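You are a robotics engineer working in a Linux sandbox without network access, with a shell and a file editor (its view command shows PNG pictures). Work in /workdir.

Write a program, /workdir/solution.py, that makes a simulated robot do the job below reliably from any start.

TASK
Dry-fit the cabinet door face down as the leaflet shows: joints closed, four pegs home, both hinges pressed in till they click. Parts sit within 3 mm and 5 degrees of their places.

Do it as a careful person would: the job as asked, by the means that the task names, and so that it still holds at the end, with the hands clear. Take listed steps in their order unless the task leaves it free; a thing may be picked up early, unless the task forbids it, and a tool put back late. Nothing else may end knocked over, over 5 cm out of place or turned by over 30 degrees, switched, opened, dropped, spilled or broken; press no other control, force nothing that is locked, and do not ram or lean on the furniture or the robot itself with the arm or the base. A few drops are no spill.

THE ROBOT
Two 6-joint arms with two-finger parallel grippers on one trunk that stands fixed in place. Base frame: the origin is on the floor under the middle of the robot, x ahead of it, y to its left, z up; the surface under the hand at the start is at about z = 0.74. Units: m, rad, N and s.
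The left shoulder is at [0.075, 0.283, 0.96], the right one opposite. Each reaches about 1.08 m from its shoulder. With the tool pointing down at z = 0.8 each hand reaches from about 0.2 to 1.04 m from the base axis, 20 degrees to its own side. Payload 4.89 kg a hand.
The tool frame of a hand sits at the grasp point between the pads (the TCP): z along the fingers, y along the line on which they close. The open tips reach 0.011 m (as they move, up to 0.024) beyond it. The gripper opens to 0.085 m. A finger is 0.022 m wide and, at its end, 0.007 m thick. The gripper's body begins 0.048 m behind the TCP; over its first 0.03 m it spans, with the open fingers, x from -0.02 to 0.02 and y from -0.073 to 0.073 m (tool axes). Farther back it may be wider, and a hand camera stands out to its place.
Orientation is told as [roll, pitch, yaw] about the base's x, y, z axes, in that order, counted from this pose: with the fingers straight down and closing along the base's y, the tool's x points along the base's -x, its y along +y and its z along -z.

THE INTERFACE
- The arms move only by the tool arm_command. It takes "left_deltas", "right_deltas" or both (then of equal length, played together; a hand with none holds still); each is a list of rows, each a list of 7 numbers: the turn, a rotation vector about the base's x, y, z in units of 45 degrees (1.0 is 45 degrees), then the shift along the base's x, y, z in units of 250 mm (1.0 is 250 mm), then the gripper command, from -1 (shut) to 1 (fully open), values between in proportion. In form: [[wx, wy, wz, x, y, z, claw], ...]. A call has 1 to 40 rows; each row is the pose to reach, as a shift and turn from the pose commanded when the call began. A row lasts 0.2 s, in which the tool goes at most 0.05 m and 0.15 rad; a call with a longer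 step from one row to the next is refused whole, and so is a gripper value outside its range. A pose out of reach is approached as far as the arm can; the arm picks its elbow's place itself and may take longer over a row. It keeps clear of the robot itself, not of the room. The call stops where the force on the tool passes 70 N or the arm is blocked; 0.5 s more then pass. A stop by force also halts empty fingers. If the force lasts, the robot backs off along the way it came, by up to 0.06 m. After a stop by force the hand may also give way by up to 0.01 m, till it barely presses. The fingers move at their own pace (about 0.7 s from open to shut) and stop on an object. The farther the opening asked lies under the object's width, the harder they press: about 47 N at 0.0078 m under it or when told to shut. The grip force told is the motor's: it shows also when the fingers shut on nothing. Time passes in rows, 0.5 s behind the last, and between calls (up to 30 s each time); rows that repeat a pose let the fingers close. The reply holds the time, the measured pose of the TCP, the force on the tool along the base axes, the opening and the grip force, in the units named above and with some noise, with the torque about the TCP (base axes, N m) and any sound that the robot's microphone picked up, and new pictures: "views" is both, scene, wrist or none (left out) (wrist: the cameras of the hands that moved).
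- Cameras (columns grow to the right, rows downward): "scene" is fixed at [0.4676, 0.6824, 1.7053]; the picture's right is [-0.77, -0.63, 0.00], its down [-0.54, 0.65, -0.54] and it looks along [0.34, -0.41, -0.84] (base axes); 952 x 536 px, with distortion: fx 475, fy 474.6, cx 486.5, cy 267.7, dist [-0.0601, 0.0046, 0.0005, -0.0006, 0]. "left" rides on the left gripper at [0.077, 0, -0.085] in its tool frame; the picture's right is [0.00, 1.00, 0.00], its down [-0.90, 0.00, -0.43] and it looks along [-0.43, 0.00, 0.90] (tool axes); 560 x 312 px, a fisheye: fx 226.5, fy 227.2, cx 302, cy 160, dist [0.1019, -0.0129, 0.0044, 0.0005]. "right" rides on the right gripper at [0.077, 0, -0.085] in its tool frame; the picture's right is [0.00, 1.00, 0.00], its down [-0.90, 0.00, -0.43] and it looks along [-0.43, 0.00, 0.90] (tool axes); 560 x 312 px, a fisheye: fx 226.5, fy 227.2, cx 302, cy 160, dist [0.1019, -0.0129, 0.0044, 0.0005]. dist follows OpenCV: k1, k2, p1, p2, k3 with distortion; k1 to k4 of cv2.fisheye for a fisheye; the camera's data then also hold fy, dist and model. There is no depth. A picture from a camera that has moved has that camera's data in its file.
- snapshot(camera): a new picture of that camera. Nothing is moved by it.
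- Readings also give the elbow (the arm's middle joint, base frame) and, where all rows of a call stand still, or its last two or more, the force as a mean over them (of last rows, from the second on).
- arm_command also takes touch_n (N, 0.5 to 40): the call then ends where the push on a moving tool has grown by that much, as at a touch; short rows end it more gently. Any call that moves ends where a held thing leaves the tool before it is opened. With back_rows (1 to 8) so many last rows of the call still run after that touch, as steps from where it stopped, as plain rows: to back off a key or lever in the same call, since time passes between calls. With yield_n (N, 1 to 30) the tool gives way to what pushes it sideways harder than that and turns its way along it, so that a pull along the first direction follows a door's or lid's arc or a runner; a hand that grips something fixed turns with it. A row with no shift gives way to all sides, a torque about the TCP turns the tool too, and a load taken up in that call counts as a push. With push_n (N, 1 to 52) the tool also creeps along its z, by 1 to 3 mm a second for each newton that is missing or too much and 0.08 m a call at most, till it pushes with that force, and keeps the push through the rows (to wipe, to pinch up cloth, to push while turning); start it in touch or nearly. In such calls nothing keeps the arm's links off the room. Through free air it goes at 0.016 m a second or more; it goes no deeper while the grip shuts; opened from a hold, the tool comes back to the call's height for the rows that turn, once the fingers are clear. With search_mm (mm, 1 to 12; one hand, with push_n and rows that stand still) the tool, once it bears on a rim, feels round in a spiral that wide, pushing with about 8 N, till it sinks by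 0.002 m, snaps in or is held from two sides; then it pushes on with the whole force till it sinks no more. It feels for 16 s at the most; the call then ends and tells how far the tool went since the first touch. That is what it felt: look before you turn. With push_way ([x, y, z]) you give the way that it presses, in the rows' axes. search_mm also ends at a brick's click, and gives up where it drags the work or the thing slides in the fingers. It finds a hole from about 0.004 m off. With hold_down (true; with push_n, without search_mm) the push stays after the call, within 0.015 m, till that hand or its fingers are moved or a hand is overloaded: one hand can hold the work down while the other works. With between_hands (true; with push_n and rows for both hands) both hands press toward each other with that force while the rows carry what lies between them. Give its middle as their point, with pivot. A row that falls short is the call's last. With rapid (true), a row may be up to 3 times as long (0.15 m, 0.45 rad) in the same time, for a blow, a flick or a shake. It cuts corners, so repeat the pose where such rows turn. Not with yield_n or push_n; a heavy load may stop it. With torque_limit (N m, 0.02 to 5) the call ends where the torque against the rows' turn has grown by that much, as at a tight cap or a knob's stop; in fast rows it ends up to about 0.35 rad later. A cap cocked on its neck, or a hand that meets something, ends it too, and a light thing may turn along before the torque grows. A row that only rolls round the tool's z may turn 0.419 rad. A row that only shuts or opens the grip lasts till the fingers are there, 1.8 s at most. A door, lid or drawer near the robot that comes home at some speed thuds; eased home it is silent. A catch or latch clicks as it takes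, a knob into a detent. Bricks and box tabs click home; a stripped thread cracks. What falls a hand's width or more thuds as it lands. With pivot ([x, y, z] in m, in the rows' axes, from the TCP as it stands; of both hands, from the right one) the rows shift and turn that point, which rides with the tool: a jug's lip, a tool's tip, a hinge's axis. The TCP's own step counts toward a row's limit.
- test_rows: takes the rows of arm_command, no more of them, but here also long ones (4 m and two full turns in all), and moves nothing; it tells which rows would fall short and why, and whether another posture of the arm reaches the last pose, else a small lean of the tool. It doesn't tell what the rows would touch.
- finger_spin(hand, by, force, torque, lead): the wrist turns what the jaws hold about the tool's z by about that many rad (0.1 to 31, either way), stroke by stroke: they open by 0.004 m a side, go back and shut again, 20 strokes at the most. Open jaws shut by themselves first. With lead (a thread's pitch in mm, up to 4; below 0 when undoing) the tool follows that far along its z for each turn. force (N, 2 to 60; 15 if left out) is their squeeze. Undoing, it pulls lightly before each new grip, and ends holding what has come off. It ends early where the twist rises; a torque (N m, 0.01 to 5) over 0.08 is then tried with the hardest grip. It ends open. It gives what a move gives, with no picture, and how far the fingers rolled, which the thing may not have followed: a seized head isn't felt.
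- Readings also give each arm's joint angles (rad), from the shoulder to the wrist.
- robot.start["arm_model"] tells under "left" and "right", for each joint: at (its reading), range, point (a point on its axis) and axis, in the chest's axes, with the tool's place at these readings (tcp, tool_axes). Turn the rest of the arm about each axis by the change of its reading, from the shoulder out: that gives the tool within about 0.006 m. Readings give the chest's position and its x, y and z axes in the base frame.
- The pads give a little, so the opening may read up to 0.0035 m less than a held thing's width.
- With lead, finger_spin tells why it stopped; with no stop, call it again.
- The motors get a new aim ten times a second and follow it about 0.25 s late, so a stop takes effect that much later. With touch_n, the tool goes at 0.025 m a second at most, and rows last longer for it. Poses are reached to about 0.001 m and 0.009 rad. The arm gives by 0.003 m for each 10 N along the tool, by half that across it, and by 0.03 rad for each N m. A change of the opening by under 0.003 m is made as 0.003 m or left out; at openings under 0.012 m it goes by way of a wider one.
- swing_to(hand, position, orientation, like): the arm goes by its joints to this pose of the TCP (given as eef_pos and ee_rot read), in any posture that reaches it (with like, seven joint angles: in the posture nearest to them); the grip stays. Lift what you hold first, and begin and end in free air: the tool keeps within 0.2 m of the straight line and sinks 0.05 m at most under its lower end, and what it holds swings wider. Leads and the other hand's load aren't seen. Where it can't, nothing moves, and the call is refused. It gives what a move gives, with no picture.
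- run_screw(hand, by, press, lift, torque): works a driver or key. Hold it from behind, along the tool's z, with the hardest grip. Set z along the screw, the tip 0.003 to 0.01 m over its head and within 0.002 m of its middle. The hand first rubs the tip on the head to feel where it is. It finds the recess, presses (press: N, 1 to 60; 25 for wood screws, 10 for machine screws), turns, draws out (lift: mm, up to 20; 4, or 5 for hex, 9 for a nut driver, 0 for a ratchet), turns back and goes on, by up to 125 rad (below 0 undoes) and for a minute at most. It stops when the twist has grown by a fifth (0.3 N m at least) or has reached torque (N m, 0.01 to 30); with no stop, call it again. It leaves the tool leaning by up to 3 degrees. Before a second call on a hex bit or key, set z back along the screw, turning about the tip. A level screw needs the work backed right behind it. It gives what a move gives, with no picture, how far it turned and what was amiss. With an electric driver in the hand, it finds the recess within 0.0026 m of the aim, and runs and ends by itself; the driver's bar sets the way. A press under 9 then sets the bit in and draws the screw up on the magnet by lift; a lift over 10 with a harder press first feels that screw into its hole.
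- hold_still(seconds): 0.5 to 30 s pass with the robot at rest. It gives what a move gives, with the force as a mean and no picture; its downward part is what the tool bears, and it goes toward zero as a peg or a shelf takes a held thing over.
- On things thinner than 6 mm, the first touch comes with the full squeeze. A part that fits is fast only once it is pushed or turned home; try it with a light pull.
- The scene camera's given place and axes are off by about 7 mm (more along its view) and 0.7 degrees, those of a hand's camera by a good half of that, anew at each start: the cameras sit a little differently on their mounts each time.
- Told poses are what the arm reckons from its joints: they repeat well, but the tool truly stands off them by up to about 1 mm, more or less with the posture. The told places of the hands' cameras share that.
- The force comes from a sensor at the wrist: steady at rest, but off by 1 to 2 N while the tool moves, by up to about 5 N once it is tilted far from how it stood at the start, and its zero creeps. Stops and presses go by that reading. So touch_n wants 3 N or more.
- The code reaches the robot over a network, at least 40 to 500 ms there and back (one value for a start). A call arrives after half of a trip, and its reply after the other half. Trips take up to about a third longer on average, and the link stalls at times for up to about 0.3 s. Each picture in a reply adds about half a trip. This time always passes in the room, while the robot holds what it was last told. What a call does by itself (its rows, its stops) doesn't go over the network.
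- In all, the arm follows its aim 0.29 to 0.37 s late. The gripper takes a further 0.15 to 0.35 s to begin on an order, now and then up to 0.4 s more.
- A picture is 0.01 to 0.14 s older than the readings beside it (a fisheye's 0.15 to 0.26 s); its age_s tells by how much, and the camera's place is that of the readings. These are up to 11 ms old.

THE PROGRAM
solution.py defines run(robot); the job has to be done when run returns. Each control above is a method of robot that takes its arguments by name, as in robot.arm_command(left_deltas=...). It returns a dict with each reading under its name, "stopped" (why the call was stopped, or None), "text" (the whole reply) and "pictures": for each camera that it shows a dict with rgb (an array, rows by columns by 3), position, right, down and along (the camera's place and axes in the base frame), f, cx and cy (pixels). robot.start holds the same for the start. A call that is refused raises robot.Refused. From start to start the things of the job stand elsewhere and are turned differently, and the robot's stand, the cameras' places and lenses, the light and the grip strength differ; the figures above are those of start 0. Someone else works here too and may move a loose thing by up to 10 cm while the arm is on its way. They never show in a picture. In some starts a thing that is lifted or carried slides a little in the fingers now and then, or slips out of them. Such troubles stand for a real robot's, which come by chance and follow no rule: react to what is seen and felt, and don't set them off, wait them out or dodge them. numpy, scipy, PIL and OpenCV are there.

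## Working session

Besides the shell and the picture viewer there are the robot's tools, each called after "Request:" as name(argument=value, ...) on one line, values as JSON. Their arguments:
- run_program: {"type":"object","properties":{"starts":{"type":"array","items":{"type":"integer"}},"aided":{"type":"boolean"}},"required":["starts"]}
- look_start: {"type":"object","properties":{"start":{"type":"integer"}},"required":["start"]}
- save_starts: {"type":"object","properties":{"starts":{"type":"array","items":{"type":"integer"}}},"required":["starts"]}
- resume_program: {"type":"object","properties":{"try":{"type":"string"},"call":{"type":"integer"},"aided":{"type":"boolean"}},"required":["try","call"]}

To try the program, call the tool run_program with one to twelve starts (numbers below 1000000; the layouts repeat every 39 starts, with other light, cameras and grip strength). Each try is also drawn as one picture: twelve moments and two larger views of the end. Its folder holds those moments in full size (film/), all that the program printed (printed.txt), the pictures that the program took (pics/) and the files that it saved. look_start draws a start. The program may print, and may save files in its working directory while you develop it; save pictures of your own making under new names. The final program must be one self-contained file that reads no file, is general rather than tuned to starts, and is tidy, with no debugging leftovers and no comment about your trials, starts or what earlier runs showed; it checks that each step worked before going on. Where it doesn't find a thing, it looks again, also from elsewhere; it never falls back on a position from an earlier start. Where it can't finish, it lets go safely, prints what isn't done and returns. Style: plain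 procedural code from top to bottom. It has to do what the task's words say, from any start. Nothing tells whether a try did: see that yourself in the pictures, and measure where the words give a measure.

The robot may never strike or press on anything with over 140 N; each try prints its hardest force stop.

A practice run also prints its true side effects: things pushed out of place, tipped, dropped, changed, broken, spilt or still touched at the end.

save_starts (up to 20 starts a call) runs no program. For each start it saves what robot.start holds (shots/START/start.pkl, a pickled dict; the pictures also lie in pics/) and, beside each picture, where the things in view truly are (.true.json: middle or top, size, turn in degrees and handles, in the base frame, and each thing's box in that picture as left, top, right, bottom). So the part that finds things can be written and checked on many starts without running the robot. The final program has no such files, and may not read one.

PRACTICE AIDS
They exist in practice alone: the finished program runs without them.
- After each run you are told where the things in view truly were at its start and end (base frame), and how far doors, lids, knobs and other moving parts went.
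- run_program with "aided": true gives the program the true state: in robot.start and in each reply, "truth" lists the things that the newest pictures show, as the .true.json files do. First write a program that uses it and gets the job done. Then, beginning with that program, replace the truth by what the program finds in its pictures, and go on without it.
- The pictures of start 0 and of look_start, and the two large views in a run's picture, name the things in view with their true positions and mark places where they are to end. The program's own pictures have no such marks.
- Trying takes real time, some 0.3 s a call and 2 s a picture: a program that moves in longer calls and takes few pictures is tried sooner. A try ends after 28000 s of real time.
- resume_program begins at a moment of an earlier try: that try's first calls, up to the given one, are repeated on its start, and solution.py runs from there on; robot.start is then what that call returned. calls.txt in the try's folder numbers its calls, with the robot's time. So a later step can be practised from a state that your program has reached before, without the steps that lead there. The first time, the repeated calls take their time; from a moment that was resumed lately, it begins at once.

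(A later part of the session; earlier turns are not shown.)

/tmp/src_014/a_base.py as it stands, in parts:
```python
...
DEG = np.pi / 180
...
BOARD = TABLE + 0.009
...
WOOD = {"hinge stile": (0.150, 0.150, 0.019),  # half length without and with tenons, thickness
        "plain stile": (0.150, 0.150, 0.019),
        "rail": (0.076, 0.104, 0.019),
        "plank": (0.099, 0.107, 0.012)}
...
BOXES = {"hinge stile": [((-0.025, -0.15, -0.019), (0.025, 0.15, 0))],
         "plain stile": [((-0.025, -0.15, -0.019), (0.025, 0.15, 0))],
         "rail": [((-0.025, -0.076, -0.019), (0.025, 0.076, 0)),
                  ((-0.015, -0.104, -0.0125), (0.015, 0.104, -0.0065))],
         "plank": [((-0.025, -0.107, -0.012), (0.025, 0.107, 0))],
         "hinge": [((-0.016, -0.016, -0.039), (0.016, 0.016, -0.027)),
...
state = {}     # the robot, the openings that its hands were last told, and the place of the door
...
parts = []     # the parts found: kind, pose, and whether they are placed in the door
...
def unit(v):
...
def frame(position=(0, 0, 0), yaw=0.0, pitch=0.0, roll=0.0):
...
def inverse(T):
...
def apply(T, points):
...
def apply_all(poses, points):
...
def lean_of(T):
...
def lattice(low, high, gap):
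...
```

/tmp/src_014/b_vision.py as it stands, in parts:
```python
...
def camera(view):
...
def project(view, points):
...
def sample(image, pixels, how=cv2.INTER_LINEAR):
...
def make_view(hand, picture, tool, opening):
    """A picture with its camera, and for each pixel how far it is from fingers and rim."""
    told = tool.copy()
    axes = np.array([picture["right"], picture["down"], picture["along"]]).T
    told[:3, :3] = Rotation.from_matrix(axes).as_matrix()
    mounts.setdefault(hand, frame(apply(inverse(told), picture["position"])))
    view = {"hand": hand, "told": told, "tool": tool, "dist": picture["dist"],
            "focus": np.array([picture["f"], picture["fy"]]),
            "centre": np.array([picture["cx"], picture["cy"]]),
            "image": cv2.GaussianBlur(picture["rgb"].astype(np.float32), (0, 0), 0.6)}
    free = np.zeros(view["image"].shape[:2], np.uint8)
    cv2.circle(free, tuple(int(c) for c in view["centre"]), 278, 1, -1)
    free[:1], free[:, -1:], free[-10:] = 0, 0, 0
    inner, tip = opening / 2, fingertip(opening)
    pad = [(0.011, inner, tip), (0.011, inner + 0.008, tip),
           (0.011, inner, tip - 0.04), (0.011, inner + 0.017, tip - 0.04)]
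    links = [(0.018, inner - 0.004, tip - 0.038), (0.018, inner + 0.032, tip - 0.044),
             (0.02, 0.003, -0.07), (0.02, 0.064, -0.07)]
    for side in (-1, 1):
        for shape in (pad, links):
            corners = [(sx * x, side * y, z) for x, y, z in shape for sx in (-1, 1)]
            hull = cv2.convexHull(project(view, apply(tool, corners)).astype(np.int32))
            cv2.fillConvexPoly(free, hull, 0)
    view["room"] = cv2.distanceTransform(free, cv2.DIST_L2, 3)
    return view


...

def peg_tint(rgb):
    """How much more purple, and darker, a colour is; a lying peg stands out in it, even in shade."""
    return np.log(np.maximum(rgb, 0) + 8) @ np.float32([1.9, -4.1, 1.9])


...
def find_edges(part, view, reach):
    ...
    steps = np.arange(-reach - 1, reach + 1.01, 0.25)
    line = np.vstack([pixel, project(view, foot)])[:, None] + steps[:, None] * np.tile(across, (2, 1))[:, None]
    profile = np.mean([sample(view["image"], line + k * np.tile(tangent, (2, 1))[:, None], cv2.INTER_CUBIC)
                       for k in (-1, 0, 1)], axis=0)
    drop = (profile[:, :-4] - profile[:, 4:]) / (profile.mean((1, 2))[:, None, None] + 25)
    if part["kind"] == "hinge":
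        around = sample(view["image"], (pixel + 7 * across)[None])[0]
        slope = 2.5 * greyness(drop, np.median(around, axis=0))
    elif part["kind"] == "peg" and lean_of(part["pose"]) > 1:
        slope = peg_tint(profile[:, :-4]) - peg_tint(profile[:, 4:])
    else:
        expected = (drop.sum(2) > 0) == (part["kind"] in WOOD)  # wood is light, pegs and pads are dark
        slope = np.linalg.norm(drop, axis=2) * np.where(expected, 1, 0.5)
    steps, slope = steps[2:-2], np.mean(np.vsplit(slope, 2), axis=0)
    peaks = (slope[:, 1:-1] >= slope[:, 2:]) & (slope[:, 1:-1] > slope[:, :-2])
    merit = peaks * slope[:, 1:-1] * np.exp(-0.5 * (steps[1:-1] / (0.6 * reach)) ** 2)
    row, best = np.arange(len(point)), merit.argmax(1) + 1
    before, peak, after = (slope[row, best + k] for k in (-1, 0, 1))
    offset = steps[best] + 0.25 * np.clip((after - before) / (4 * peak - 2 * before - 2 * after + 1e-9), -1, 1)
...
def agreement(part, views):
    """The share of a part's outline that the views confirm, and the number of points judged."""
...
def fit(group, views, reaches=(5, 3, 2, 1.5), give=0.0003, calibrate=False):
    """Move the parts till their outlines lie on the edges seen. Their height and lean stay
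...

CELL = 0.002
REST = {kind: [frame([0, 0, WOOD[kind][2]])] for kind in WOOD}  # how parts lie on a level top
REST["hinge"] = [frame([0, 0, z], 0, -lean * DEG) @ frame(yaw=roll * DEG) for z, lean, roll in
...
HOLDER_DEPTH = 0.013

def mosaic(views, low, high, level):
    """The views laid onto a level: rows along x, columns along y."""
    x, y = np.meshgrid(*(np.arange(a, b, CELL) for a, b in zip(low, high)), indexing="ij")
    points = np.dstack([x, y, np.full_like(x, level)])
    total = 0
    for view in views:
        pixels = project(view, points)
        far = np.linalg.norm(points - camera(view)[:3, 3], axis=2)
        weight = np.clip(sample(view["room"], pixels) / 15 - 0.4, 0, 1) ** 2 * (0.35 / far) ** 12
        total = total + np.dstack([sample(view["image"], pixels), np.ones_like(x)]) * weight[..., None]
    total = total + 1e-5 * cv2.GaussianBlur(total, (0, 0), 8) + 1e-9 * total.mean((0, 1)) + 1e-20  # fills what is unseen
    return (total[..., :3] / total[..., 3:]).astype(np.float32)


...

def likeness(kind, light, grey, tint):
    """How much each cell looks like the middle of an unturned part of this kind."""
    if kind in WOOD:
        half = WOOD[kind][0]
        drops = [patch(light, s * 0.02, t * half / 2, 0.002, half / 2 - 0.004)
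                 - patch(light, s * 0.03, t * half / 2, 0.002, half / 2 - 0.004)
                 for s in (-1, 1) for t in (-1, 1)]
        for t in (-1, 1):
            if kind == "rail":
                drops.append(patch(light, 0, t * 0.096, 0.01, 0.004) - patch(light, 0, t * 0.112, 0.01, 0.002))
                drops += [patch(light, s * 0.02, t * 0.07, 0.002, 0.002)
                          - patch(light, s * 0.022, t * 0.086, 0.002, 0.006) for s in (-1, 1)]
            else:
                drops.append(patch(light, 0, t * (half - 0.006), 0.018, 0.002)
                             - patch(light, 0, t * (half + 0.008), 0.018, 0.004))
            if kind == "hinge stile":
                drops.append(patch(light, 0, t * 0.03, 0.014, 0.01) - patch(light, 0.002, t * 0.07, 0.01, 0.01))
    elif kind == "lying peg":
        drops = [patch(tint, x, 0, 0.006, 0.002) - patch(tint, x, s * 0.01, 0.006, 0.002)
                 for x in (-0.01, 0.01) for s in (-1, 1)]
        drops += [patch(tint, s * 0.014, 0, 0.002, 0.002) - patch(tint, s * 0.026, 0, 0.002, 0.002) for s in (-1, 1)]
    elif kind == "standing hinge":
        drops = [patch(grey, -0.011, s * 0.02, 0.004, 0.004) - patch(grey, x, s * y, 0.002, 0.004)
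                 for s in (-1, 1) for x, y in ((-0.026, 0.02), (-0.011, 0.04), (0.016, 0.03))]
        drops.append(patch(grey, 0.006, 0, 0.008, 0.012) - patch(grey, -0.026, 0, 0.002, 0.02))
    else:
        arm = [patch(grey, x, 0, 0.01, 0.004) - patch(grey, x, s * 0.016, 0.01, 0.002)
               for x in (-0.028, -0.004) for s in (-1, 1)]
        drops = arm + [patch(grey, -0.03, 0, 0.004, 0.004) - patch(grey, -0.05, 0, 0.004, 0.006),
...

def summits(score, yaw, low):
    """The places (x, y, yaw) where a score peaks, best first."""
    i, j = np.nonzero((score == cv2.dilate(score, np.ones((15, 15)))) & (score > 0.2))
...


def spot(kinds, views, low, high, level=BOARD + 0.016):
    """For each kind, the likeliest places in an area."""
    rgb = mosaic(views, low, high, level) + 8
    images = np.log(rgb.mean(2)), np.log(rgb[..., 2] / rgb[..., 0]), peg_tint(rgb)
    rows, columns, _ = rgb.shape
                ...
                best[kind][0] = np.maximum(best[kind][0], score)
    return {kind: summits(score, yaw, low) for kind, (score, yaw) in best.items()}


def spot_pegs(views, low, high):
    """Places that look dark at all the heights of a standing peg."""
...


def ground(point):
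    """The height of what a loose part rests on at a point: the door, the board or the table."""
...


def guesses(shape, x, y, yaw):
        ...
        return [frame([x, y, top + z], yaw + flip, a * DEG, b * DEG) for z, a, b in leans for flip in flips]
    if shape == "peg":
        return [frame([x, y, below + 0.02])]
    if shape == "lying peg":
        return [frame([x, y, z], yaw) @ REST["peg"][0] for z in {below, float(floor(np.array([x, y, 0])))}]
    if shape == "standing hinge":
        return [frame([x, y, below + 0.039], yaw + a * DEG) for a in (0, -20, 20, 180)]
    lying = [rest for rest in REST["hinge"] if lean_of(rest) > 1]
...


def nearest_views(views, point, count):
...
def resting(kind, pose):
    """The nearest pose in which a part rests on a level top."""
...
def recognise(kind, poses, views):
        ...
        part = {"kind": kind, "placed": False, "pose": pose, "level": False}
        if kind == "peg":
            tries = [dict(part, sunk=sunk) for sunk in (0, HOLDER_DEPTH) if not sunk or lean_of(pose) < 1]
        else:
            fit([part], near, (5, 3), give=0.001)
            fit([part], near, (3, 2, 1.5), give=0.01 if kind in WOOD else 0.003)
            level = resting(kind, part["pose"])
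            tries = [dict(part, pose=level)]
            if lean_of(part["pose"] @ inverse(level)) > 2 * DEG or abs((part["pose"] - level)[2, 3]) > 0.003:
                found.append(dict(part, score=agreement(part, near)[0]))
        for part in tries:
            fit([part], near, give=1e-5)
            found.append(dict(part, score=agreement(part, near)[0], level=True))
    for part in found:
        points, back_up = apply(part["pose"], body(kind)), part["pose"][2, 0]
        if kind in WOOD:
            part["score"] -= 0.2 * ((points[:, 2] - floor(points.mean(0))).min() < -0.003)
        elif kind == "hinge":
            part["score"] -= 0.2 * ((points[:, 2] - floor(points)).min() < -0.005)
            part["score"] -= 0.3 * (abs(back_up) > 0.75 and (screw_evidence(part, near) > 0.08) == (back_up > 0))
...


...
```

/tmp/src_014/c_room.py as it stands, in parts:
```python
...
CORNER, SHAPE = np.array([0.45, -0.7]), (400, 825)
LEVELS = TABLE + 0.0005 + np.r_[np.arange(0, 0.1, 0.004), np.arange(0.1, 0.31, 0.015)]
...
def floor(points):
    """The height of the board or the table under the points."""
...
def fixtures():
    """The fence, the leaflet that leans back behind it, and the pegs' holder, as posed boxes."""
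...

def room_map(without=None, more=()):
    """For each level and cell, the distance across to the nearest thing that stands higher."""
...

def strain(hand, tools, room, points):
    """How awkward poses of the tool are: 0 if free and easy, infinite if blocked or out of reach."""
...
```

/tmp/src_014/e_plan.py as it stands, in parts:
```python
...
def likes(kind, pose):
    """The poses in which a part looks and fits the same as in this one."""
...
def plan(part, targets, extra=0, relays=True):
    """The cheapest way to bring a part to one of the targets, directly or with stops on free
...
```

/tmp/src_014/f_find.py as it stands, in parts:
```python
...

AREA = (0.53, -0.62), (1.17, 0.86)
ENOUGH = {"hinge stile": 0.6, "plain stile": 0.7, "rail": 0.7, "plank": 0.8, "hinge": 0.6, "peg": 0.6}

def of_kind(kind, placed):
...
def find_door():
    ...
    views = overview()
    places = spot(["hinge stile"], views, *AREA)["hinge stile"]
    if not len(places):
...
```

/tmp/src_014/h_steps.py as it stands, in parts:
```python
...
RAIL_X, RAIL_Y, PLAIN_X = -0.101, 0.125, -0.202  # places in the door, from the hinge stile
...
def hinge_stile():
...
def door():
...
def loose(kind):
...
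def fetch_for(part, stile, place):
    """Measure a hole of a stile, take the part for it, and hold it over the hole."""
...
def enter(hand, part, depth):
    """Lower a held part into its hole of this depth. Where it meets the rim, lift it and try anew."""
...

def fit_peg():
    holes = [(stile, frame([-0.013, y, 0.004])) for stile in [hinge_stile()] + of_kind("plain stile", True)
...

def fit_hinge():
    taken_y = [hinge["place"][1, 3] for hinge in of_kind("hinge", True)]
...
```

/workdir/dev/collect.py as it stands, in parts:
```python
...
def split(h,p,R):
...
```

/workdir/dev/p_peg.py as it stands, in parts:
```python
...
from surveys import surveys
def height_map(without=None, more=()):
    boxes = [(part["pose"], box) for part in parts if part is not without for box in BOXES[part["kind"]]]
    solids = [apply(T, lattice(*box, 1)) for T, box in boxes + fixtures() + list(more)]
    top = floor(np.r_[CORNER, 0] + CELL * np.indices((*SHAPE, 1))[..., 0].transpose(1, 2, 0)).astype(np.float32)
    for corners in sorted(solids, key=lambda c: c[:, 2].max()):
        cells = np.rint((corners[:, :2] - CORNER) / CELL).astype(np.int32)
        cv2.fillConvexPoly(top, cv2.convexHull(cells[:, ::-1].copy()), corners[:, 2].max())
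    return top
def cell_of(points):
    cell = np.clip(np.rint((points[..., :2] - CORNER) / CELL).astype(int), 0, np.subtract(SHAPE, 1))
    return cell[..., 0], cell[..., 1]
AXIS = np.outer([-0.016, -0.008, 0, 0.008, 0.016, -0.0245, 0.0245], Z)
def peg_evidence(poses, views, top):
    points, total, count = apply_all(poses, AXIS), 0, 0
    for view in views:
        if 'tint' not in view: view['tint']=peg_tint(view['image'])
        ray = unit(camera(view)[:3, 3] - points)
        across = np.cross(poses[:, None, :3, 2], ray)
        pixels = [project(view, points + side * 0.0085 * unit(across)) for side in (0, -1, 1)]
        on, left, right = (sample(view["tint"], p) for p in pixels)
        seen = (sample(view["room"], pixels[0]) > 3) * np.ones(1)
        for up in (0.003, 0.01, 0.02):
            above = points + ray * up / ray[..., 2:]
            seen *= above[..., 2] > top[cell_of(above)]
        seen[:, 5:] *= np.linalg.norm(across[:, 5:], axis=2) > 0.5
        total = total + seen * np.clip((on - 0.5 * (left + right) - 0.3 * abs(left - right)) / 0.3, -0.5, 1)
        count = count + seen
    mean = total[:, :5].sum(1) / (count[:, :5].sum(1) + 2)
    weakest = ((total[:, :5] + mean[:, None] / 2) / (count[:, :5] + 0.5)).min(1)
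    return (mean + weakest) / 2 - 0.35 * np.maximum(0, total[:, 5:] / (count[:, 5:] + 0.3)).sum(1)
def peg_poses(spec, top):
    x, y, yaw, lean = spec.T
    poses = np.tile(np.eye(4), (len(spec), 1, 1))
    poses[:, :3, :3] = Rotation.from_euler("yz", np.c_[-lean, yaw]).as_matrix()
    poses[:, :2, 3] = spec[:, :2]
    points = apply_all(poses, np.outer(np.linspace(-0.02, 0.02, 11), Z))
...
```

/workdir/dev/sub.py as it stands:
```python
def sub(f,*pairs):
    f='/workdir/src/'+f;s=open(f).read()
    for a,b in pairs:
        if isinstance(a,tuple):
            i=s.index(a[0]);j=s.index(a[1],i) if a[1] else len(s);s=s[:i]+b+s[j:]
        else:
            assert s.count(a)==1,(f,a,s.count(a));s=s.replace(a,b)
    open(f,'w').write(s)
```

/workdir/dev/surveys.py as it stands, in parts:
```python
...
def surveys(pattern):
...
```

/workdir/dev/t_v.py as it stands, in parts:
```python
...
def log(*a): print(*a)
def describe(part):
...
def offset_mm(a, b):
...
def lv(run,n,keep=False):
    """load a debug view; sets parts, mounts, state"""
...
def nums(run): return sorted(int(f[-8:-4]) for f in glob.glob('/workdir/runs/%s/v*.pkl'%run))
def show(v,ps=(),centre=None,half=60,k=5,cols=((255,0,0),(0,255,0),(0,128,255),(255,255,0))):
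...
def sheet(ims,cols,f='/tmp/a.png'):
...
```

```bash
cd /workdir/runs; for r in 01[1-4]_*; do echo -n "${r:9} "; grep calibrated $r/trace.txt | sed -E 's/.*calibrated (right|left) \[([^]]*)\] \(\(?([0-9]\.[0-9]{2})[0-9]*\)?, ([0-9]+)\).*/\1 \2 \3/' | tr '\n' ' '; echo; done | tr -s ' '
```

```text
39 right 0.9 0.1801 0.768 0.92 left 0.8993 0.1799 0.768 0.97 
40 right 0.899 0.1294 0.768 0.94 left 0.8993 0.1284 0.768 0.94 
42 right 0.8994 0.1299 0.768 0.93 left 0.8994 0.1296 0.768 0.98 
43 right 0.8998 0.2295 0.768 0.91 left 0.8994 0.2295 0.768 0.94 
44 right 0.8993 0.18 0.768 0.90 left 0.8999 0.18 0.768 0.92 
45 right 0.8997 0.129 0.768 0.92 left 0.8996 0.1309 0.768 0.94 
46 right 0.899 0.1302 0.768 0.93 left 0.9007 0.1309 0.768 0.95 
47 right 0.8995 0.1295 0.768 0.93 left 0.8995 0.1299 0.768 0.97 
48 right 0.8986 0.1305 0.768 0.93 left 0.8994 0.1298 0.768 0.95 
49 right 0.8998 0.0793 0.768 0.95 left 0.8987 0.0786 0.768 0.98 
50 right 0.8987 0.1302 0.768 0.93 left 0.8994 0.1295 0.768 0.93 
51 right 0.8989 0.1802 0.768 0.90 left 0.8996 0.1801 0.768 0.94 
85 right 0.9 0.1293 0.768 0.93 left 0.8994 0.1297 0.768 0.96 
92 right 0.8998 0.1795 0.768 0.92 left 0.8992 0.1786 0.768 0.96 
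93 right 0.9001 0.1802 0.768 0.90 left 0.8992 0.1802 0.768 0.96 
98 right 0.8985 0.1797 0.768 0.91 left 0.8995 0.181 0.768 0.94 
0 right 0.8996 0.1794 0.768 0.90 left 0.9003 0.1794 0.768 0.93 
1 right 0.9 0.1296 0.768 0.93 left 0.8999 0.1298 0.768 0.96 
10 right 0.8995 0.0794 0.768 0.94 left 0.9002 0.0789 0.768 0.95 
11 right 0.8993 0.1296 0.768 0.92 left 0.899 0.1297 0.768 0.97 
12 right 0.9012 0.1793 0.768 0.88 left 0.8994 0.1803 0.768 0.92 
16 right 0.9007 0.1789 0.768 0.90 left 0.8995 0.1799 0.768 0.95 
17 right 0.9007 0.1787 0.768 0.91 left 0.8996 0.1796 0.768 0.97 
18 right 0.8993 0.1297 0.768 0.93 left 0.8993 0.1294 0.768 0.96 
3 right 0.8992 0.1305 0.768 0.94 left 0.8987 0.129 0.768 0.96 
5 right 0.8992 0.1793 0.768 0.93 left 0.8997 0.1797 0.768 0.97 
8 right 0.9009 0.1301 0.768 0.93 left 0.9001 0.1292 0.768 0.97 
9 right 0.8995 0.13 0.768 0.92 left 0.8988 0.1296 0.768 0.96 
100 right 0.8997 0.1305 0.768 0.92 left 0.8993 0.1294 0.768 0.96 
101 right 0.8996 0.1304 0.768 0.93 left 0.8997 0.1301 0.768 0.96 
102 right 0.901 0.1795 0.768 0.94 left 0.8999 0.1798 0.768 0.97 
103 right 0.8999 0.0795 0.768 0.91 left 0.8992 0.0802 0.768 0.96 
104 right 0.8986 0.0807 0.768 0.96 left 0.8995 0.0791 0.768 0.98 
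105 right 0.8995 0.1298 0.768 0.90 left 0.8996 0.1306 0.768 0.97 
106 right 0.8991 0.1296 0.768 0.92 left 0.8991 0.1297 0.768 0.96 
107 right 0.9011 0.1796 0.768 0.90 left 0.8997 0.1799 0.768 0.98 
108 right 0.8995 0.2294 0.768 0.89 left 0.8995 0.2298 0.768 0.96 
109 right 0.9002 0.13 0.768 0.92 left 0.8999 0.1301 0.768 0.92 
110 right 0.8998 0.1294 0.768 0.92 left 0.8995 0.1296 0.768 0.96 
111 right 0.8999 0.1297 0.768 0.92 left 0.8994 0.1299 0.768 0.90 
```

```bash
cd /workdir; cat > /tmp/t1.py <<'E'
exec(open('/workdir/dev/t_v.py').read())
run='014_start107'
ns=[n for n in nums(run) if 559<n<=565]; print(ns)
vs=[lv(run,n) for n in ns]
st=hinge_stile();print(describe(st))
for v in vs: print(v['n'],v['hand'],v['tool'][:3,3],agreement(st,[v]))
ims=[]
for v in vs:
    s=dict(st);parts[0]=s;fit([s],[v],(4,3,2,1.5),give=1e-5);print(offset_mm(st['pose'],s['pose']),agreement(s,[v]))
    ims.append(show(v,[st],k=2))
sheet(ims,1)
E
python3 /tmp/t1.py
```

```text
[561, 563, 565]
hinge stile [0.9003 0.1815 0.768 ] yaw 0.0 lean 0.0
561 right [0.8197 0.1105 0.8548] (np.float64(0.7024224942648097), 113)
563 right [0.7049 0.1807 0.8606] (np.float64(0.718322912355264), 89)
565 right [0.7748 0.2252 0.846 ] (np.float64(0.6289769221021204), 97)
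[ 1.7 -0.6  0. ] -0.50deg (np.float64(0.8419132256178093), 121)
[ 1.8 -1.   0. ] -0.59deg (np.float64(0.7959926428691465), 97)
[ 2.6 -0.6  0. ] -0.36deg (np.float64(0.7156773558195584), 115)
```

View /tmp/a.png

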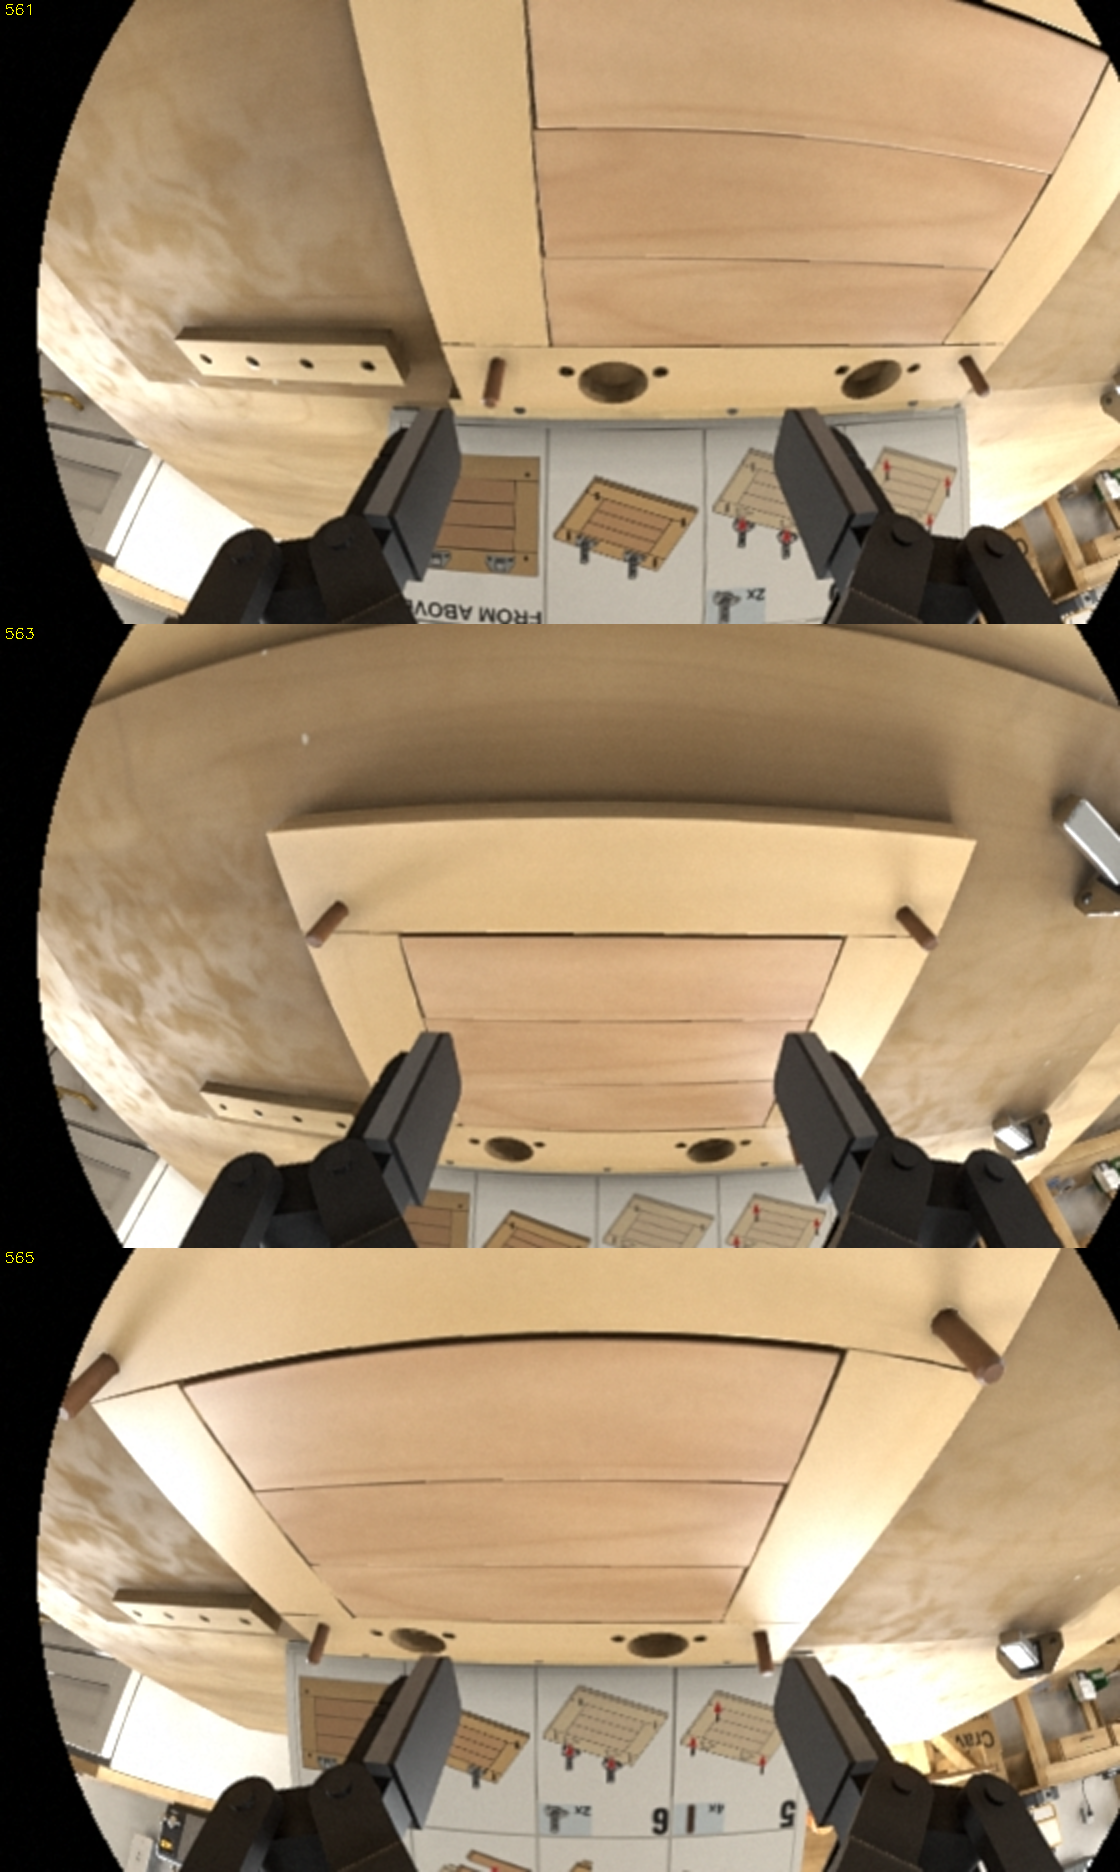

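```bash
cd /workdir; cat > /tmp/e1.py <<'E'
exec(open('/workdir/dev/sub.py').read())
sub('b_vision.py',
('''def peg_tint(rgb):
    """How much more purple, and darker, a colour is; a lying peg stands out in it, even in shade."""''',
'''def peg_tint(rgb):
    """How much more purple, and darker, a colour is; a peg stands out in it, even in shade."""'''),
('''    elif part["kind"] == "peg" and lean_of(part["pose"]) > 1:
        slope = peg_tint(profile[:, :-4]) - peg_tint(profile[:, 4:])
''',''),
('def likeness(kind, light, grey, tint):','def likeness(kind, light, grey):'),
(('    elif kind == "lying peg":','    elif kind == "standing hinge":'),''),
(('def summits(','def spot('),'''def summits(score, least, yaw=None):
    """The places (x, y, yaw) where a score peaks, best first."""
    i, j = np.nonzero((score == cv2.dilate(score, np.ones((15, 15)))) & (score > least))
    places = np.c_[AREA[0][0] + i * CELL, AREA[0][1] + j * CELL, 0 * i if yaw is None else yaw[i, j]]
    return places[np.argsort(-score[i, j])]


'''),
('''def spot(kinds, views, low, high, level=BOARD + 0.016):
    """For each kind, the likeliest places in an area."""
    rgb = mosaic(views, low, high, level) + 8
    images = np.log(rgb.mean(2)), np.log(rgb[..., 2] / rgb[..., 0]), peg_tint(rgb)''',
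'''def spot(kinds, views):
    """For each kind, the likeliest places."""
    rgb = mosaic(views, BOARD + 0.016) + 8
    images = np.log(rgb.mean(2)), np.log(rgb[..., 2] / rgb[..., 0])'''),
('summits(score, yaw, low) for kind','summits(score, 0.2, yaw) for kind'),
('def mosaic(views, low, high, level):','def mosaic(views, level):'),
('for a, b in zip(low, high)), indexing="ij")','for a, b in zip(*AREA)), indexing="ij")'),
('CELL = 0.002\n','AREA, CELL = ((0.53, -0.62), (1.17, 0.86)), 0.002\n'),
(('def spot_pegs(','def ground('),''),
(('    if shape == "peg":\n','    if shape == "standing hinge":\n        return [frame'),''),
(('        if kind == "peg":\n            tries','    for part in found:'),
'''        fit([part], near, (5, 3), give=0.001)
        fit([part], near, (3, 2, 1.5), give=0.01 if kind in WOOD else 0.003)
        level = dict(part, pose=resting(kind, part["pose"]), level=True)
        off = part["pose"] @ inverse(level["pose"])
        if lean_of(off) > 2 * DEG or abs((part["pose"] - level["pose"])[2, 3]) > 0.003:
            found.append(dict(part, score=agreement(part, near)[0]))
        fit([level], near, give=1e-5)
        found.append(dict(level, score=agreement(level, near)[0]))
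'''),
('        elif kind == "hinge":\n            part["score"] -= 0.2','        else:\n            part["score"] -= 0.2'),
('''    view["room"] = cv2.distanceTransform(free, cv2.DIST_L2, 3)
''','''    view["room"] = cv2.distanceTransform(free, cv2.DIST_L2, 3)
    view["tint"] = peg_tint(view["image"])
'''),
)
open('/workdir/src/b_vision.py','a').write('''

# ---------------------------------------------------------------- finding pegs by their tint

def spot_pegs(views):
    """The places that show a small patch of the pegs' tint, at the height of the board or the door."""
    patches = []
    for level in (BOARD + 0.004, BOARD + 0.024):
        tint = cv2.GaussianBlur(peg_tint(mosaic(views, level)), (0, 0), 1)
        patches.append(cv2.GaussianBlur(cv2.morphologyEx(tint, cv2.MORPH_TOPHAT, np.ones((9, 9))), (0, 0), 1.5))
    return summits(np.maximum(*patches), 0.03)


def peg_seats():
    """The poses of pegs in the holder and in the door."""
    return state["holder"] + [stile["pose"] @ place for stile, place in free_holes("peg")]


def peg_terrain(without=None):
    """The height of what may hide a peg, and of what it may rest on."""
    cover = terrain(without)
    support = cover.copy()
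    for seat in peg_seats():
        cv2.circle(support, [int(c) for c in cell_of(seat[:3, 3])[::-1]], 2, seat[2, 3] - 0.02, -1)
    if not state["holder"]:  # it may be anywhere, then
        cover = np.maximum(cover, BOARD + HOLDER_DEPTH)
    return cover, support


def peg_poses(tries, support):
    """The poses of pegs that rest on their support, for rows of x, y, yaw and lean."""
    x, y, yaw, lean = tries.T
    poses = np.tile(np.eye(4), (len(tries), 1, 1))
    poses[:, :3, :3] = Rotation.from_euler("yz", np.c_[-lean, yaw]).as_matrix()
    poses[:, :2, 3] = np.c_[x, y]
    points = apply_all(poses, np.outer(np.linspace(-0.02, 0.02, 11), Z))
    poses[:, 2, 3] = (support[cell_of(points)] - points[..., 2]).max(1) + 0.004 * np.sin(lean)
    return poses


def peg_evidence(poses, views, cover):
    """For each pose, how well the views show the pegs' tint all along it, but not beside or beyond it."""
    points = apply_all(poses, np.outer([-0.016, -0.008, 0, 0.008, 0.016, -0.0245, 0.0245], Z))
    total = count = 0
    for view in views:
        ray = unit(camera(view)[:3, 3] - points)
        across = np.cross(poses[:, None, :3, 2], ray)
        pixels = [project(view, points + side * 0.0085 * unit(across)) for side in (0, -1, 1)]
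        on, left, right = (sample(view["tint"], p) for p in pixels)
        seen = sample(view["room"], pixels[0]) > 3
        for up in (0.003, 0.01, 0.02):
            above = points + ray * up / ray[..., 2:]
            seen &= above[..., 2] > cover[cell_of(above)]
        seen[:, 5:] &= np.linalg.norm(across[:, 5:], axis=2) > 0.5
        total = total + seen * np.clip((on - 0.5 * (left + right) - 0.3 * abs(left - right)) / 0.3, -0.5, 1)
        count = count + seen
    mean = total[:, :5].sum(1) / (count[:, :5].sum(1) + 2)
    weakest = ((total[:, :5] + mean[:, None] / 2) / (count[:, :5] + 0.5)).min(1)
    return (mean + weakest) / 2 - 0.35 * np.maximum(0, total[:, 5:] / (count[:, 5:] + 0.3)).sum(1)


def recognise_peg(x, y, views, cover, support):
    """The best fit of a standing, lying or leaning peg near a place."""
    near = nearest_views(views, np.array([x, y, BOARD + 0.015]), 5) or views[-1:]
    chance, found = np.random.default_rng(0), []
    for lean, count, leaning in ((0, 600, 0), (90, 1500, 0), (55, 1500, 1)):
        tries = chance.uniform(-1, 1, (count, 4)) * [0.016, 0.016, np.pi * (lean > 0), 0.5 * leaning]
        tries += [x, y, 0, lean * DEG]
        for spread in (1, 0.5, 0.25, 0.12, 0):
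            scores = peg_evidence(peg_poses(tries, support), near, cover)
            best = tries[np.argsort(-scores)[:6]]
            steps = spread * chance.normal(size=(150, 4)) * [0.004, 0.004, 0.25 * (lean > 0), 0.2 * leaning]
            tries = np.vstack([best, np.repeat(best, 25, 0) + steps])
        found.append({"kind": "peg", "placed": False, "pose": peg_poses(best, support)[0],
                      "score": scores.max() - 0.1 * leaning})
    return max(found, key=lambda peg: peg["score"])
''')
sub('c_room.py',
(('def room_map(','def strain('),'''def height_map(without=None, more=()):
    """For each cell, the height of the highest thing that stands there."""
    boxes = [(part["pose"], box) for part in parts if part is not without for box in BOXES[part["kind"]]]
    solids = [apply(T, lattice(*box, 1)) for T, box in boxes + fixtures() + list(more)]
    top = np.zeros(SHAPE, np.float32)
    for corners in sorted(solids, key=lambda c: c[:, 2].max()):
        cells = np.rint((corners[:, :2] - CORNER) / CELL).astype(np.int32)
        cv2.fillConvexPoly(top, cv2.convexHull(cells[:, ::-1].copy()), corners[:, 2].max())
    return top


def cell_of(points):
    cell = np.clip(np.rint((points[..., :2] - CORNER) / CELL).astype(int), 0, np.subtract(SHAPE, 1))
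    return cell[..., 0], cell[..., 1]


def terrain(without=None):
    """For each cell, the height at which something that falls there comes to rest."""
    points = np.r_[CORNER, 0] + CELL * np.moveaxis(np.indices((*SHAPE, 1))[..., 0], 0, -1)
    return cv2.erode(np.maximum(height_map(without), floor(points)), np.ones((3, 3)))


def room_map(without=None, more=()):
    """For each level and cell, the distance across to the nearest thing that stands higher."""
    top = height_map(without, more)
    return CELL * np.array([cv2.distanceTransform(np.uint8(top < z), cv2.DIST_L2, 3) for z in LEVELS])


def clearance(room, points):
    """The least distance of each set of points from the things in the room."""
    level = np.maximum(0, np.searchsorted(LEVELS, points[..., 2]) - 1)
    return room[(level, *cell_of(points))].min(-1)


'''))
sub('f_find.py',('AREA = (0.53, -0.62), (1.17, 0.86)\n',''),
('spot(["hinge stile"], views, *AREA)','spot(["hinge stile"], views)'))
sub('h_steps.py',
(('def fit_peg():','def fit_hinge():'),'''def free_holes(kind):
    """The stiles' holes that still lack their peg or hinge, each as the stile and the part's place in it."""
    if kind == "hinge":
        holes = [(hinge_stile(), frame([0.0025, y, 0.027])) for y in (-0.07, 0.07)]
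    else:
        stiles = [hinge_stile()] + of_kind("plain stile", True)
        holes = [(stile, frame([-0.013, y, 0.004])) for stile in stiles for y in (-RAIL_Y, RAIL_Y)]
    return [(stile, place) for stile, place in holes if not any(
        part["stile"] is stile and abs((part["place"] - place)[1, 3]) < 0.01 for part in of_kind(kind, True))]


def fit_peg():
    stile, place = free_holes("peg")[0]
    peg = min(loose("peg"), key=lambda peg: plan(peg, likes("peg", stile["pose"] @ place), relays=False)["cost"])
    hand = fetch_for(peg, stile, place)
    seat(hand, peg, enter(hand, peg, 0.016), 13)


'''))
E
python3 /tmp/e1.py
cat > dev/t_peg.py <<'E'
exec(open('/workdir/dev/t_v.py').read())
import time
sys.path.insert(0,'/workdir/dev')
from surveys import surveys
first=sys.argv[1]=='first'
for run,n,ns in surveys('01[1234]*'):
    if first:
        if n!=48 or int(run.split('start')[1])%int(sys.argv[2])!=int(sys.argv[3]): continue
    elif '%s:%d'%(run[-3:].lstrip('t'),n) not in sys.argv[1:]: continue
    t0=time.time()
    if first:
        k=[k for k in nums(run) if k>48][0];lv(run,k);vs=[lv(run,k,True) for k in ns];truth=[p['pose'] for p in parts if p['kind']=='peg'];state['holder']=[]
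    else: vs=[lv(run,k) for k in ns];truth=[]
    parts[:]=[p for p in parts if p['placed'] or p['kind']!='peg']
    cover,support=peg_terrain()
    c=[T[:3,3] for T in peg_seats()]+[p for p in spot_pegs(vs) if 0.7<support[cell_of(p)]<BOARD+0.022][:25]
    res=[(recognise_peg(p[0],p[1],vs,cover,support),k) for k,p in enumerate(c)]
    keep=[]
    for r,k in sorted(res,key=lambda r:-r[0]['score']):
        if all(np.linalg.norm(r['pose'][:3,3]-q['pose'][:3,3])>0.01 for q,_ in keep): keep.append((r,k))
    m=4-len(of_kind('peg',True))
    if first: print(run[-3:],' | '.join('%.2f r%d %.1f'%(r['score'],k,1000*min(np.linalg.norm((r['pose']-T)[:3,3]) for T in truth)) for r,k in keep[:6]),'%.0fs'%(time.time()-t0),flush=True)
    else: print(run[-3:],n,'loose',m,' | '.join('%.2f r%d (%.3f %.3f %.3f) %.0f'%(r['score'],k,*r['pose'][:3,3],lean_of(r['pose'])/DEG)+(' ||' if i==m-1 else '') for i,(r,k) in enumerate(keep[:m+1])),flush=True)
E
export OMP_NUM_THREADS=1 OPENBLAS_NUM_THREADS=1
(python3 dev/t_peg.py first 2 0 > /tmp/o0 2>&1 & python3 dev/t_peg.py first 2 1 > /tmp/o1 2>&1; wait); cat /tmp/o0 /tmp/o1
```

```text
t40 0.78 r2 1.0 | 0.77 r3 1.2 | 0.67 r5 1.7 | 0.64 r4 2.2 | 0.32 r15 78.8 | 0.30 r8 564.6 4s
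t42 0.72 r6 1.3 | 0.68 r3 2.7 | 0.67 r8 1.2 | 0.62 r2 174.3 | 0.53 r4 2.0 | 0.40 r11 639.1 4s
t44 0.70 r2 1.1 | 0.70 r4 0.8 | 0.67 r3 1.5 | 0.61 r6 1.7 | 0.41 r7 565.7 | 0.37 r13 642.6 4s
t46 0.69 r2 0.5 | 0.61 r3 1.3 | 0.60 r5 2.4 | 0.58 r6 1.2 | 0.51 r4 642.6 | 0.35 r7 562.2 4s
t48 0.58 r2 40.9 | 0.57 r3 40.0 | 0.54 r8 1.9 | 0.43 r4 2.9 | 0.40 r9 703.5 | 0.38 r12 114.0 4s
t50 0.72 r3 0.9 | 0.64 r2 2.5 | 0.60 r4 2.4 | 0.56 r5 3.0 | 0.44 r11 139.6 | 0.33 r23 122.0 4s
t92 0.73 r2 2.4 | 0.69 r4 2.0 | 0.61 r5 1.9 | 0.57 r3 2.1 | 0.37 r22 644.2 | 0.35 r7 565.8 4s
t98 0.76 r3 1.0 | 0.72 r2 1.3 | 0.68 r7 1.5 | 0.66 r6 1.5 | 0.34 r9 78.8 | 0.33 r8 564.6 4s
rt0 0.70 r4 1.4 | 0.69 r5 0.7 | 0.67 r2 1.0 | 0.67 r3 1.1 | 0.38 r10 637.7 | 0.38 r21 678.8 4s
t10 0.72 r6 1.1 | 0.67 r5 1.9 | 0.63 r3 2.0 | 0.63 r7 1.6 | 0.59 r2 404.7 | 0.38 r12 640.2 4s
t12 0.71 r4 1.5 | 0.68 r3 0.9 | 0.66 r5 1.1 | 0.60 r2 1.6 | 0.46 r6 97.7 | 0.33 r13 624.6 4s
t16 0.74 r3 1.1 | 0.67 r4 1.0 | 0.66 r5 0.9 | 0.65 r7 1.7 | 0.41 r19 447.5 | 0.38 r2 656.5 4s
t18 0.68 r3 1.2 | 0.65 r2 2.1 | 0.65 r6 2.4 | 0.57 r5 1.7 | 0.51 r7 637.3 | 0.38 r8 565.1 4s
rt8 0.75 r4 1.6 | 0.74 r3 1.4 | 0.72 r6 2.8 | 0.68 r5 0.9 | 0.50 r1 329.8 | 0.45 r7 345.3 4s
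100 0.75 r4 1.0 | 0.73 r8 2.7 | 0.72 r7 1.3 | 0.70 r5 1.6 | 0.60 r2 25.7 | 0.45 r11 82.5 4s
102 0.76 r3 2.3 | 0.65 r2 1.1 | 0.63 r5 2.6 | 0.63 r6 2.5 | 0.57 r8 430.6 | 0.52 r22 412.8 4s
104 0.78 r7 1.0 | 0.72 r3 2.1 | 0.71 r6 1.3 | 0.69 r5 1.9 | 0.54 r4 298.8 | 0.42 r18 182.3 4s
106 0.59 r4 2.7 | 0.57 r3 2.3 | 0.52 r5 0.9 | 0.51 r2 2.3 | 0.37 r7 641.0 | 0.31 r13 565.3 4s
108 0.59 r7 0.9 | 0.53 r3 2.0 | 0.50 r6 630.4 | 0.50 r5 2.3 | 0.46 r8 1.1 | 0.43 r2 647.9 4s
110 0.69 r4 1.5 | 0.69 r5 1.6 | 0.65 r6 1.9 | 0.63 r3 2.4 | 0.47 r9 78.2 | 0.46 r18 537.5 4s
t39 0.79 r3 1.2 | 0.78 r2 1.9 | 0.75 r4 1.3 | 0.67 r5 0.7 | 0.38 r8 564.9 | 0.36 r26 311.9 4s
t43 0.70 r3 1.9 | 0.65 r2 2.0 | 0.64 r8 1.9 | 0.58 r6 1.5 | 0.45 r18 364.3 | 0.42 r5 723.0 4s
t45 0.73 r2 2.0 | 0.71 r5 1.4 | 0.69 r6 1.5 | 0.64 r4 41.2 | 0.43 r3 529.6 | 0.27 r8 131.3 4s
t47 0.71 r7 1.6 | 0.70 r4 0.8 | 0.68 r6 0.6 | 0.57 r2 1.7 | 0.47 r5 333.4 | 0.46 r3 315.9 4s
t49 0.76 r2 0.3 | 0.75 r4 0.4 | 0.71 r6 40.0 | 0.67 r5 2.1 | 0.49 r7 385.4 | 0.46 r10 534.3 4s
t51 0.68 r5 1.4 | 0.67 r4 1.9 | 0.62 r3 1.0 | 0.62 r2 2.0 | 0.38 r12 98.0 | 0.34 r18 638.8 4s
t85 0.70 r2 2.1 | 0.65 r4 0.9 | 0.64 r5 2.8 | 0.60 r3 1.5 | 0.51 r6 639.9 | 0.30 r12 268.9 4s
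t93 0.67 r3 2.0 | 0.56 r2 0.6 | 0.55 r5 2.4 | 0.47 r4 1.6 | 0.27 r16 619.5 | 0.23 r11 129.3 4s
rt1 0.62 r3 1.6 | 0.61 r5 2.0 | 0.55 r2 2.1 | 0.54 r4 0.8 | 0.34 r11 639.9 | 0.32 r10 650.0 4s
t11 0.75 r3 1.0 | 0.72 r2 1.7 | 0.71 r5 1.1 | 0.61 r6 0.8 | 0.38 r7 145.5 | 0.29 r8 349.6 4s
t17 0.59 r4 2.0 | 0.56 r7 0.4 | 0.51 r8 2.6 | 0.49 r5 181.6 | 0.45 r13 1.7 | 0.43 r2 676.4 4s
rt3 0.67 r2 187.3 | 0.66 r4 2.3 | 0.58 r5 2.9 | 0.55 r9 196.7 | 0.55 r3 2.3 | 0.48 r6 2.8 4s
rt5 0.82 r3 0.6 | 0.80 r5 0.7 | 0.80 r4 1.9 | 0.77 r2 1.1 | 0.48 r9 191.3 | 0.34 r11 566.8 4s
rt9 0.63 r3 2.1 | 0.61 r5 1.6 | 0.57 r8 1.8 | 0.56 r4 0.7 | 0.35 r6 667.4 | 0.33 r7 279.9 3s
101 0.83 r5 0.3 | 0.80 r3 0.4 | 0.79 r6 1.3 | 0.65 r4 0.4 | 0.39 r13 79.9 | 0.36 r9 205.3 4s
103 0.69 r5 1.3 | 0.61 r7 1.7 | 0.57 r3 0.9 | 0.53 r4 1.6 | 0.49 r2 460.9 | 0.40 r15 147.7 4s
105 0.67 r4 1.4 | 0.63 r5 1.8 | 0.63 r3 0.4 | 0.52 r6 1.0 | 0.32 r2 564.6 | 0.31 r7 645.1 4s
107 0.75 r2 1.3 | 0.72 r4 0.8 | 0.72 r3 0.9 | 0.67 r5 2.1 | 0.46 r6 26.4 | 0.42 r8 644.7 4s
109 0.65 r25 1.2 | 0.59 r5 2.7 | 0.59 r3 1.2 | 0.45 r8 1.6 | 0.30 r13 568.2 | 0.29 r26 239.7 4s
111 0.79 r3 2.0 | 0.78 r5 1.2 | 0.75 r4 1.1 | 0.58 r2 328.0 | 0.57 r14 2.1 | 0.51 r9 506.0 4s
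```

```bash
cd /workdir; cat > /tmp/e1.py <<'E'
exec(open('/workdir/dev/sub.py').read())
sub('b_vision.py',
('''    return max(found, key=lambda peg: peg["score"])
''','''    standing = found[0]  # its outline is clear as well, and tells its place more exactly
    x, y, z = standing["pose"][:3, 3]
    standing["sunk"] = np.clip(cover[cell_of(np.array([x, y]))] - z + 0.02, 0, 0.016)
    fit([standing], near, (3, 2, 1.5), give=1e-5)
    standing["both"] = standing["score"], agreement(standing, near)[0]  # DBG
    standing["score"] = (standing["score"] + agreement(standing, near)[0] - 0.1) / 2
    return max(found, key=lambda peg: peg["score"])
'''))
E
python3 /tmp/e1.py
sed -i "s/'%.2f r%d %.1f'%(r\['score'\],k,/'%.2f,%.2f %.1f'%(*r.get('both',(r['score'],-1)),/; s/keep\[:6\]/keep[:4][-2:]+keep[4:6]/" dev/t_peg.py
export OMP_NUM_THREADS=1 OPENBLAS_NUM_THREADS=1
(python3 dev/t_peg.py first 2 0 > /tmp/o0 2>&1 & python3 dev/t_peg.py first 2 1 > /tmp/o1 2>&1; wait); cat /tmp/o0 /tmp/o1
```

```text
t40 0.67,0.89 0.1 | 0.64,0.85 0.3 | 0.29,0.63 636.5 | 0.22,0.60 397.5 6s
t42 0.72,0.84 0.1 | 0.53,0.82 0.2 | 0.62,-1.00 174.3 | 0.40,0.64 645.2 6s
t44 0.67,0.79 0.2 | 0.61,0.77 0.7 | 0.37,0.72 642.8 | 0.29,0.78 663.1 6s
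t46 0.58,0.86 0.9 | 0.60,0.83 0.3 | 0.51,0.59 641.4 | 0.35,-1.00 562.2 6s
t48 0.57,0.86 39.8 | 0.43,0.94 0.4 | 0.40,0.51 702.5 | 0.38,-1.00 114.0 6s
t50 0.56,0.90 0.1 | 0.60,0.87 0.2 | 0.44,-1.00 139.6 | 0.28,0.64 659.2 6s
t92 0.61,0.89 0.1 | 0.57,0.87 0.2 | 0.37,0.48 643.6 | 0.20,0.65 492.9 6s
t98 0.66,0.92 0.1 | 0.68,0.85 0.4 | 0.33,0.45 565.0 | 0.34,-1.00 78.8 6s
rt0 0.67,0.84 0.1 | 0.69,0.82 0.1 | 0.38,0.59 637.6 | 0.26,0.65 470.1 6s
t10 0.67,0.82 0.2 | 0.63,0.84 0.1 | 0.59,-1.00 404.7 | 0.28,0.68 677.3 6s
t12 0.68,0.73 0.3 | 0.60,0.76 0.3 | 0.46,-1.00 97.7 | 0.30,0.61 675.6 5s
t16 0.65,0.83 0.2 | 0.66,0.80 0.1 | 0.41,-1.00 447.5 | 0.38,-1.00 656.5 6s
t18 0.65,0.86 0.1 | 0.57,0.84 0.1 | 0.50,0.58 638.7 | 0.33,0.55 570.6 6s
rt8 0.74,0.84 0.1 | 0.68,0.84 0.2 | 0.50,-1.00 329.8 | 0.44,-1.00 317.7 6s
100 0.72,0.86 0.1 | 0.70,0.82 0.1 | 0.60,-1.00 25.7 | 0.34,0.76 673.1 5s
102 0.63,0.87 0.1 | 0.65,0.80 0.1 | 0.57,-1.00 430.6 | 0.52,-1.00 412.8 6s
104 0.69,0.88 0.0 | 0.71,0.85 0.0 | 0.54,0.67 297.9 | 0.38,0.66 301.2 6s
106 0.51,0.85 0.0 | 0.52,0.82 0.1 | 0.37,0.51 640.8 | 0.24,0.54 553.8 6s
108 0.59,0.79 0.1 | 0.46,0.86 0.0 | 0.50,0.52 629.1 | 0.21,0.77 603.3 6s
110 0.69,0.84 0.1 | 0.63,0.87 0.1 | 0.42,0.74 637.8 | 0.46,0.59 536.1 6s
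t39 0.75,0.85 0.3 | 0.67,0.80 0.1 | 0.36,0.72 311.8 | 0.38,0.54 565.7 6s
t43 0.64,0.87 0.1 | 0.58,0.85 0.5 | 0.45,-1.00 364.3 | 0.42,0.57 723.6 7s
t45 0.69,0.83 0.4 | 0.64,0.81 40.4 | 0.38,0.61 523.7 | 0.20,0.65 436.4 6s
t47 0.68,0.85 0.2 | 0.57,0.86 0.2 | 0.47,-1.00 333.4 | 0.46,-1.00 315.9 6s
t49 0.71,0.88 40.0 | 0.67,0.90 0.3 | 0.49,-1.00 385.4 | 0.46,-1.00 534.3 6s
t51 0.62,0.84 0.8 | 0.62,0.83 0.5 | 0.34,0.69 640.3 | 0.23,0.71 533.8 6s
t85 0.65,0.87 0.2 | 0.64,0.87 0.1 | 0.51,0.51 639.2 | 0.29,0.59 479.7 6s
t93 0.55,0.83 0.1 | 0.47,0.90 0.0 | 0.16,0.61 613.0 | 0.27,0.44 619.2 6s
rt1 0.62,0.80 0.1 | 0.55,0.85 0.1 | 0.29,0.75 642.9 | 0.31,0.72 657.3 6s
t11 0.71,0.78 0.1 | 0.61,0.86 0.2 | 0.27,0.67 503.3 | 0.38,-1.00 145.5 6s
t17 0.51,0.79 0.1 | 0.45,0.84 0.1 | 0.49,-1.00 181.6 | 0.43,-1.00 676.4 6s
rt3 0.58,0.87 0.1 | 0.67,-1.00 187.3 | 0.48,0.93 0.2 | 0.55,-1.00 196.7 5s
rt5 0.80,0.86 0.1 | 0.77,0.88 0.2 | 0.48,-1.00 191.3 | 0.33,0.72 637.4 6s
rt9 0.57,0.87 0.2 | 0.56,0.83 0.1 | 0.27,0.58 522.7 | 0.35,-1.00 665.1 5s
101 0.80,0.88 0.0 | 0.65,0.89 0.1 | 0.39,-1.00 79.9 | 0.25,0.58 670.3 6s
103 0.57,0.83 0.3 | 0.53,0.78 0.3 | 0.49,-1.00 460.9 | 0.27,0.63 536.4 6s
105 0.63,0.85 0.1 | 0.52,0.80 0.1 | 0.26,0.61 247.0 | 0.25,0.59 340.0 6s
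107 0.67,0.89 0.2 | 0.72,0.79 0.2 | 0.46,-1.00 26.4 | 0.40,0.59 615.2 6s
109 0.59,0.79 0.2 | 0.45,0.84 0.1 | 0.19,0.65 302.5 | 0.29,0.55 566.9 6s
111 0.75,0.85 0.1 | 0.57,0.79 0.1 | 0.58,-1.00 328.0 | 0.51,-1.00 506.0 6s
```

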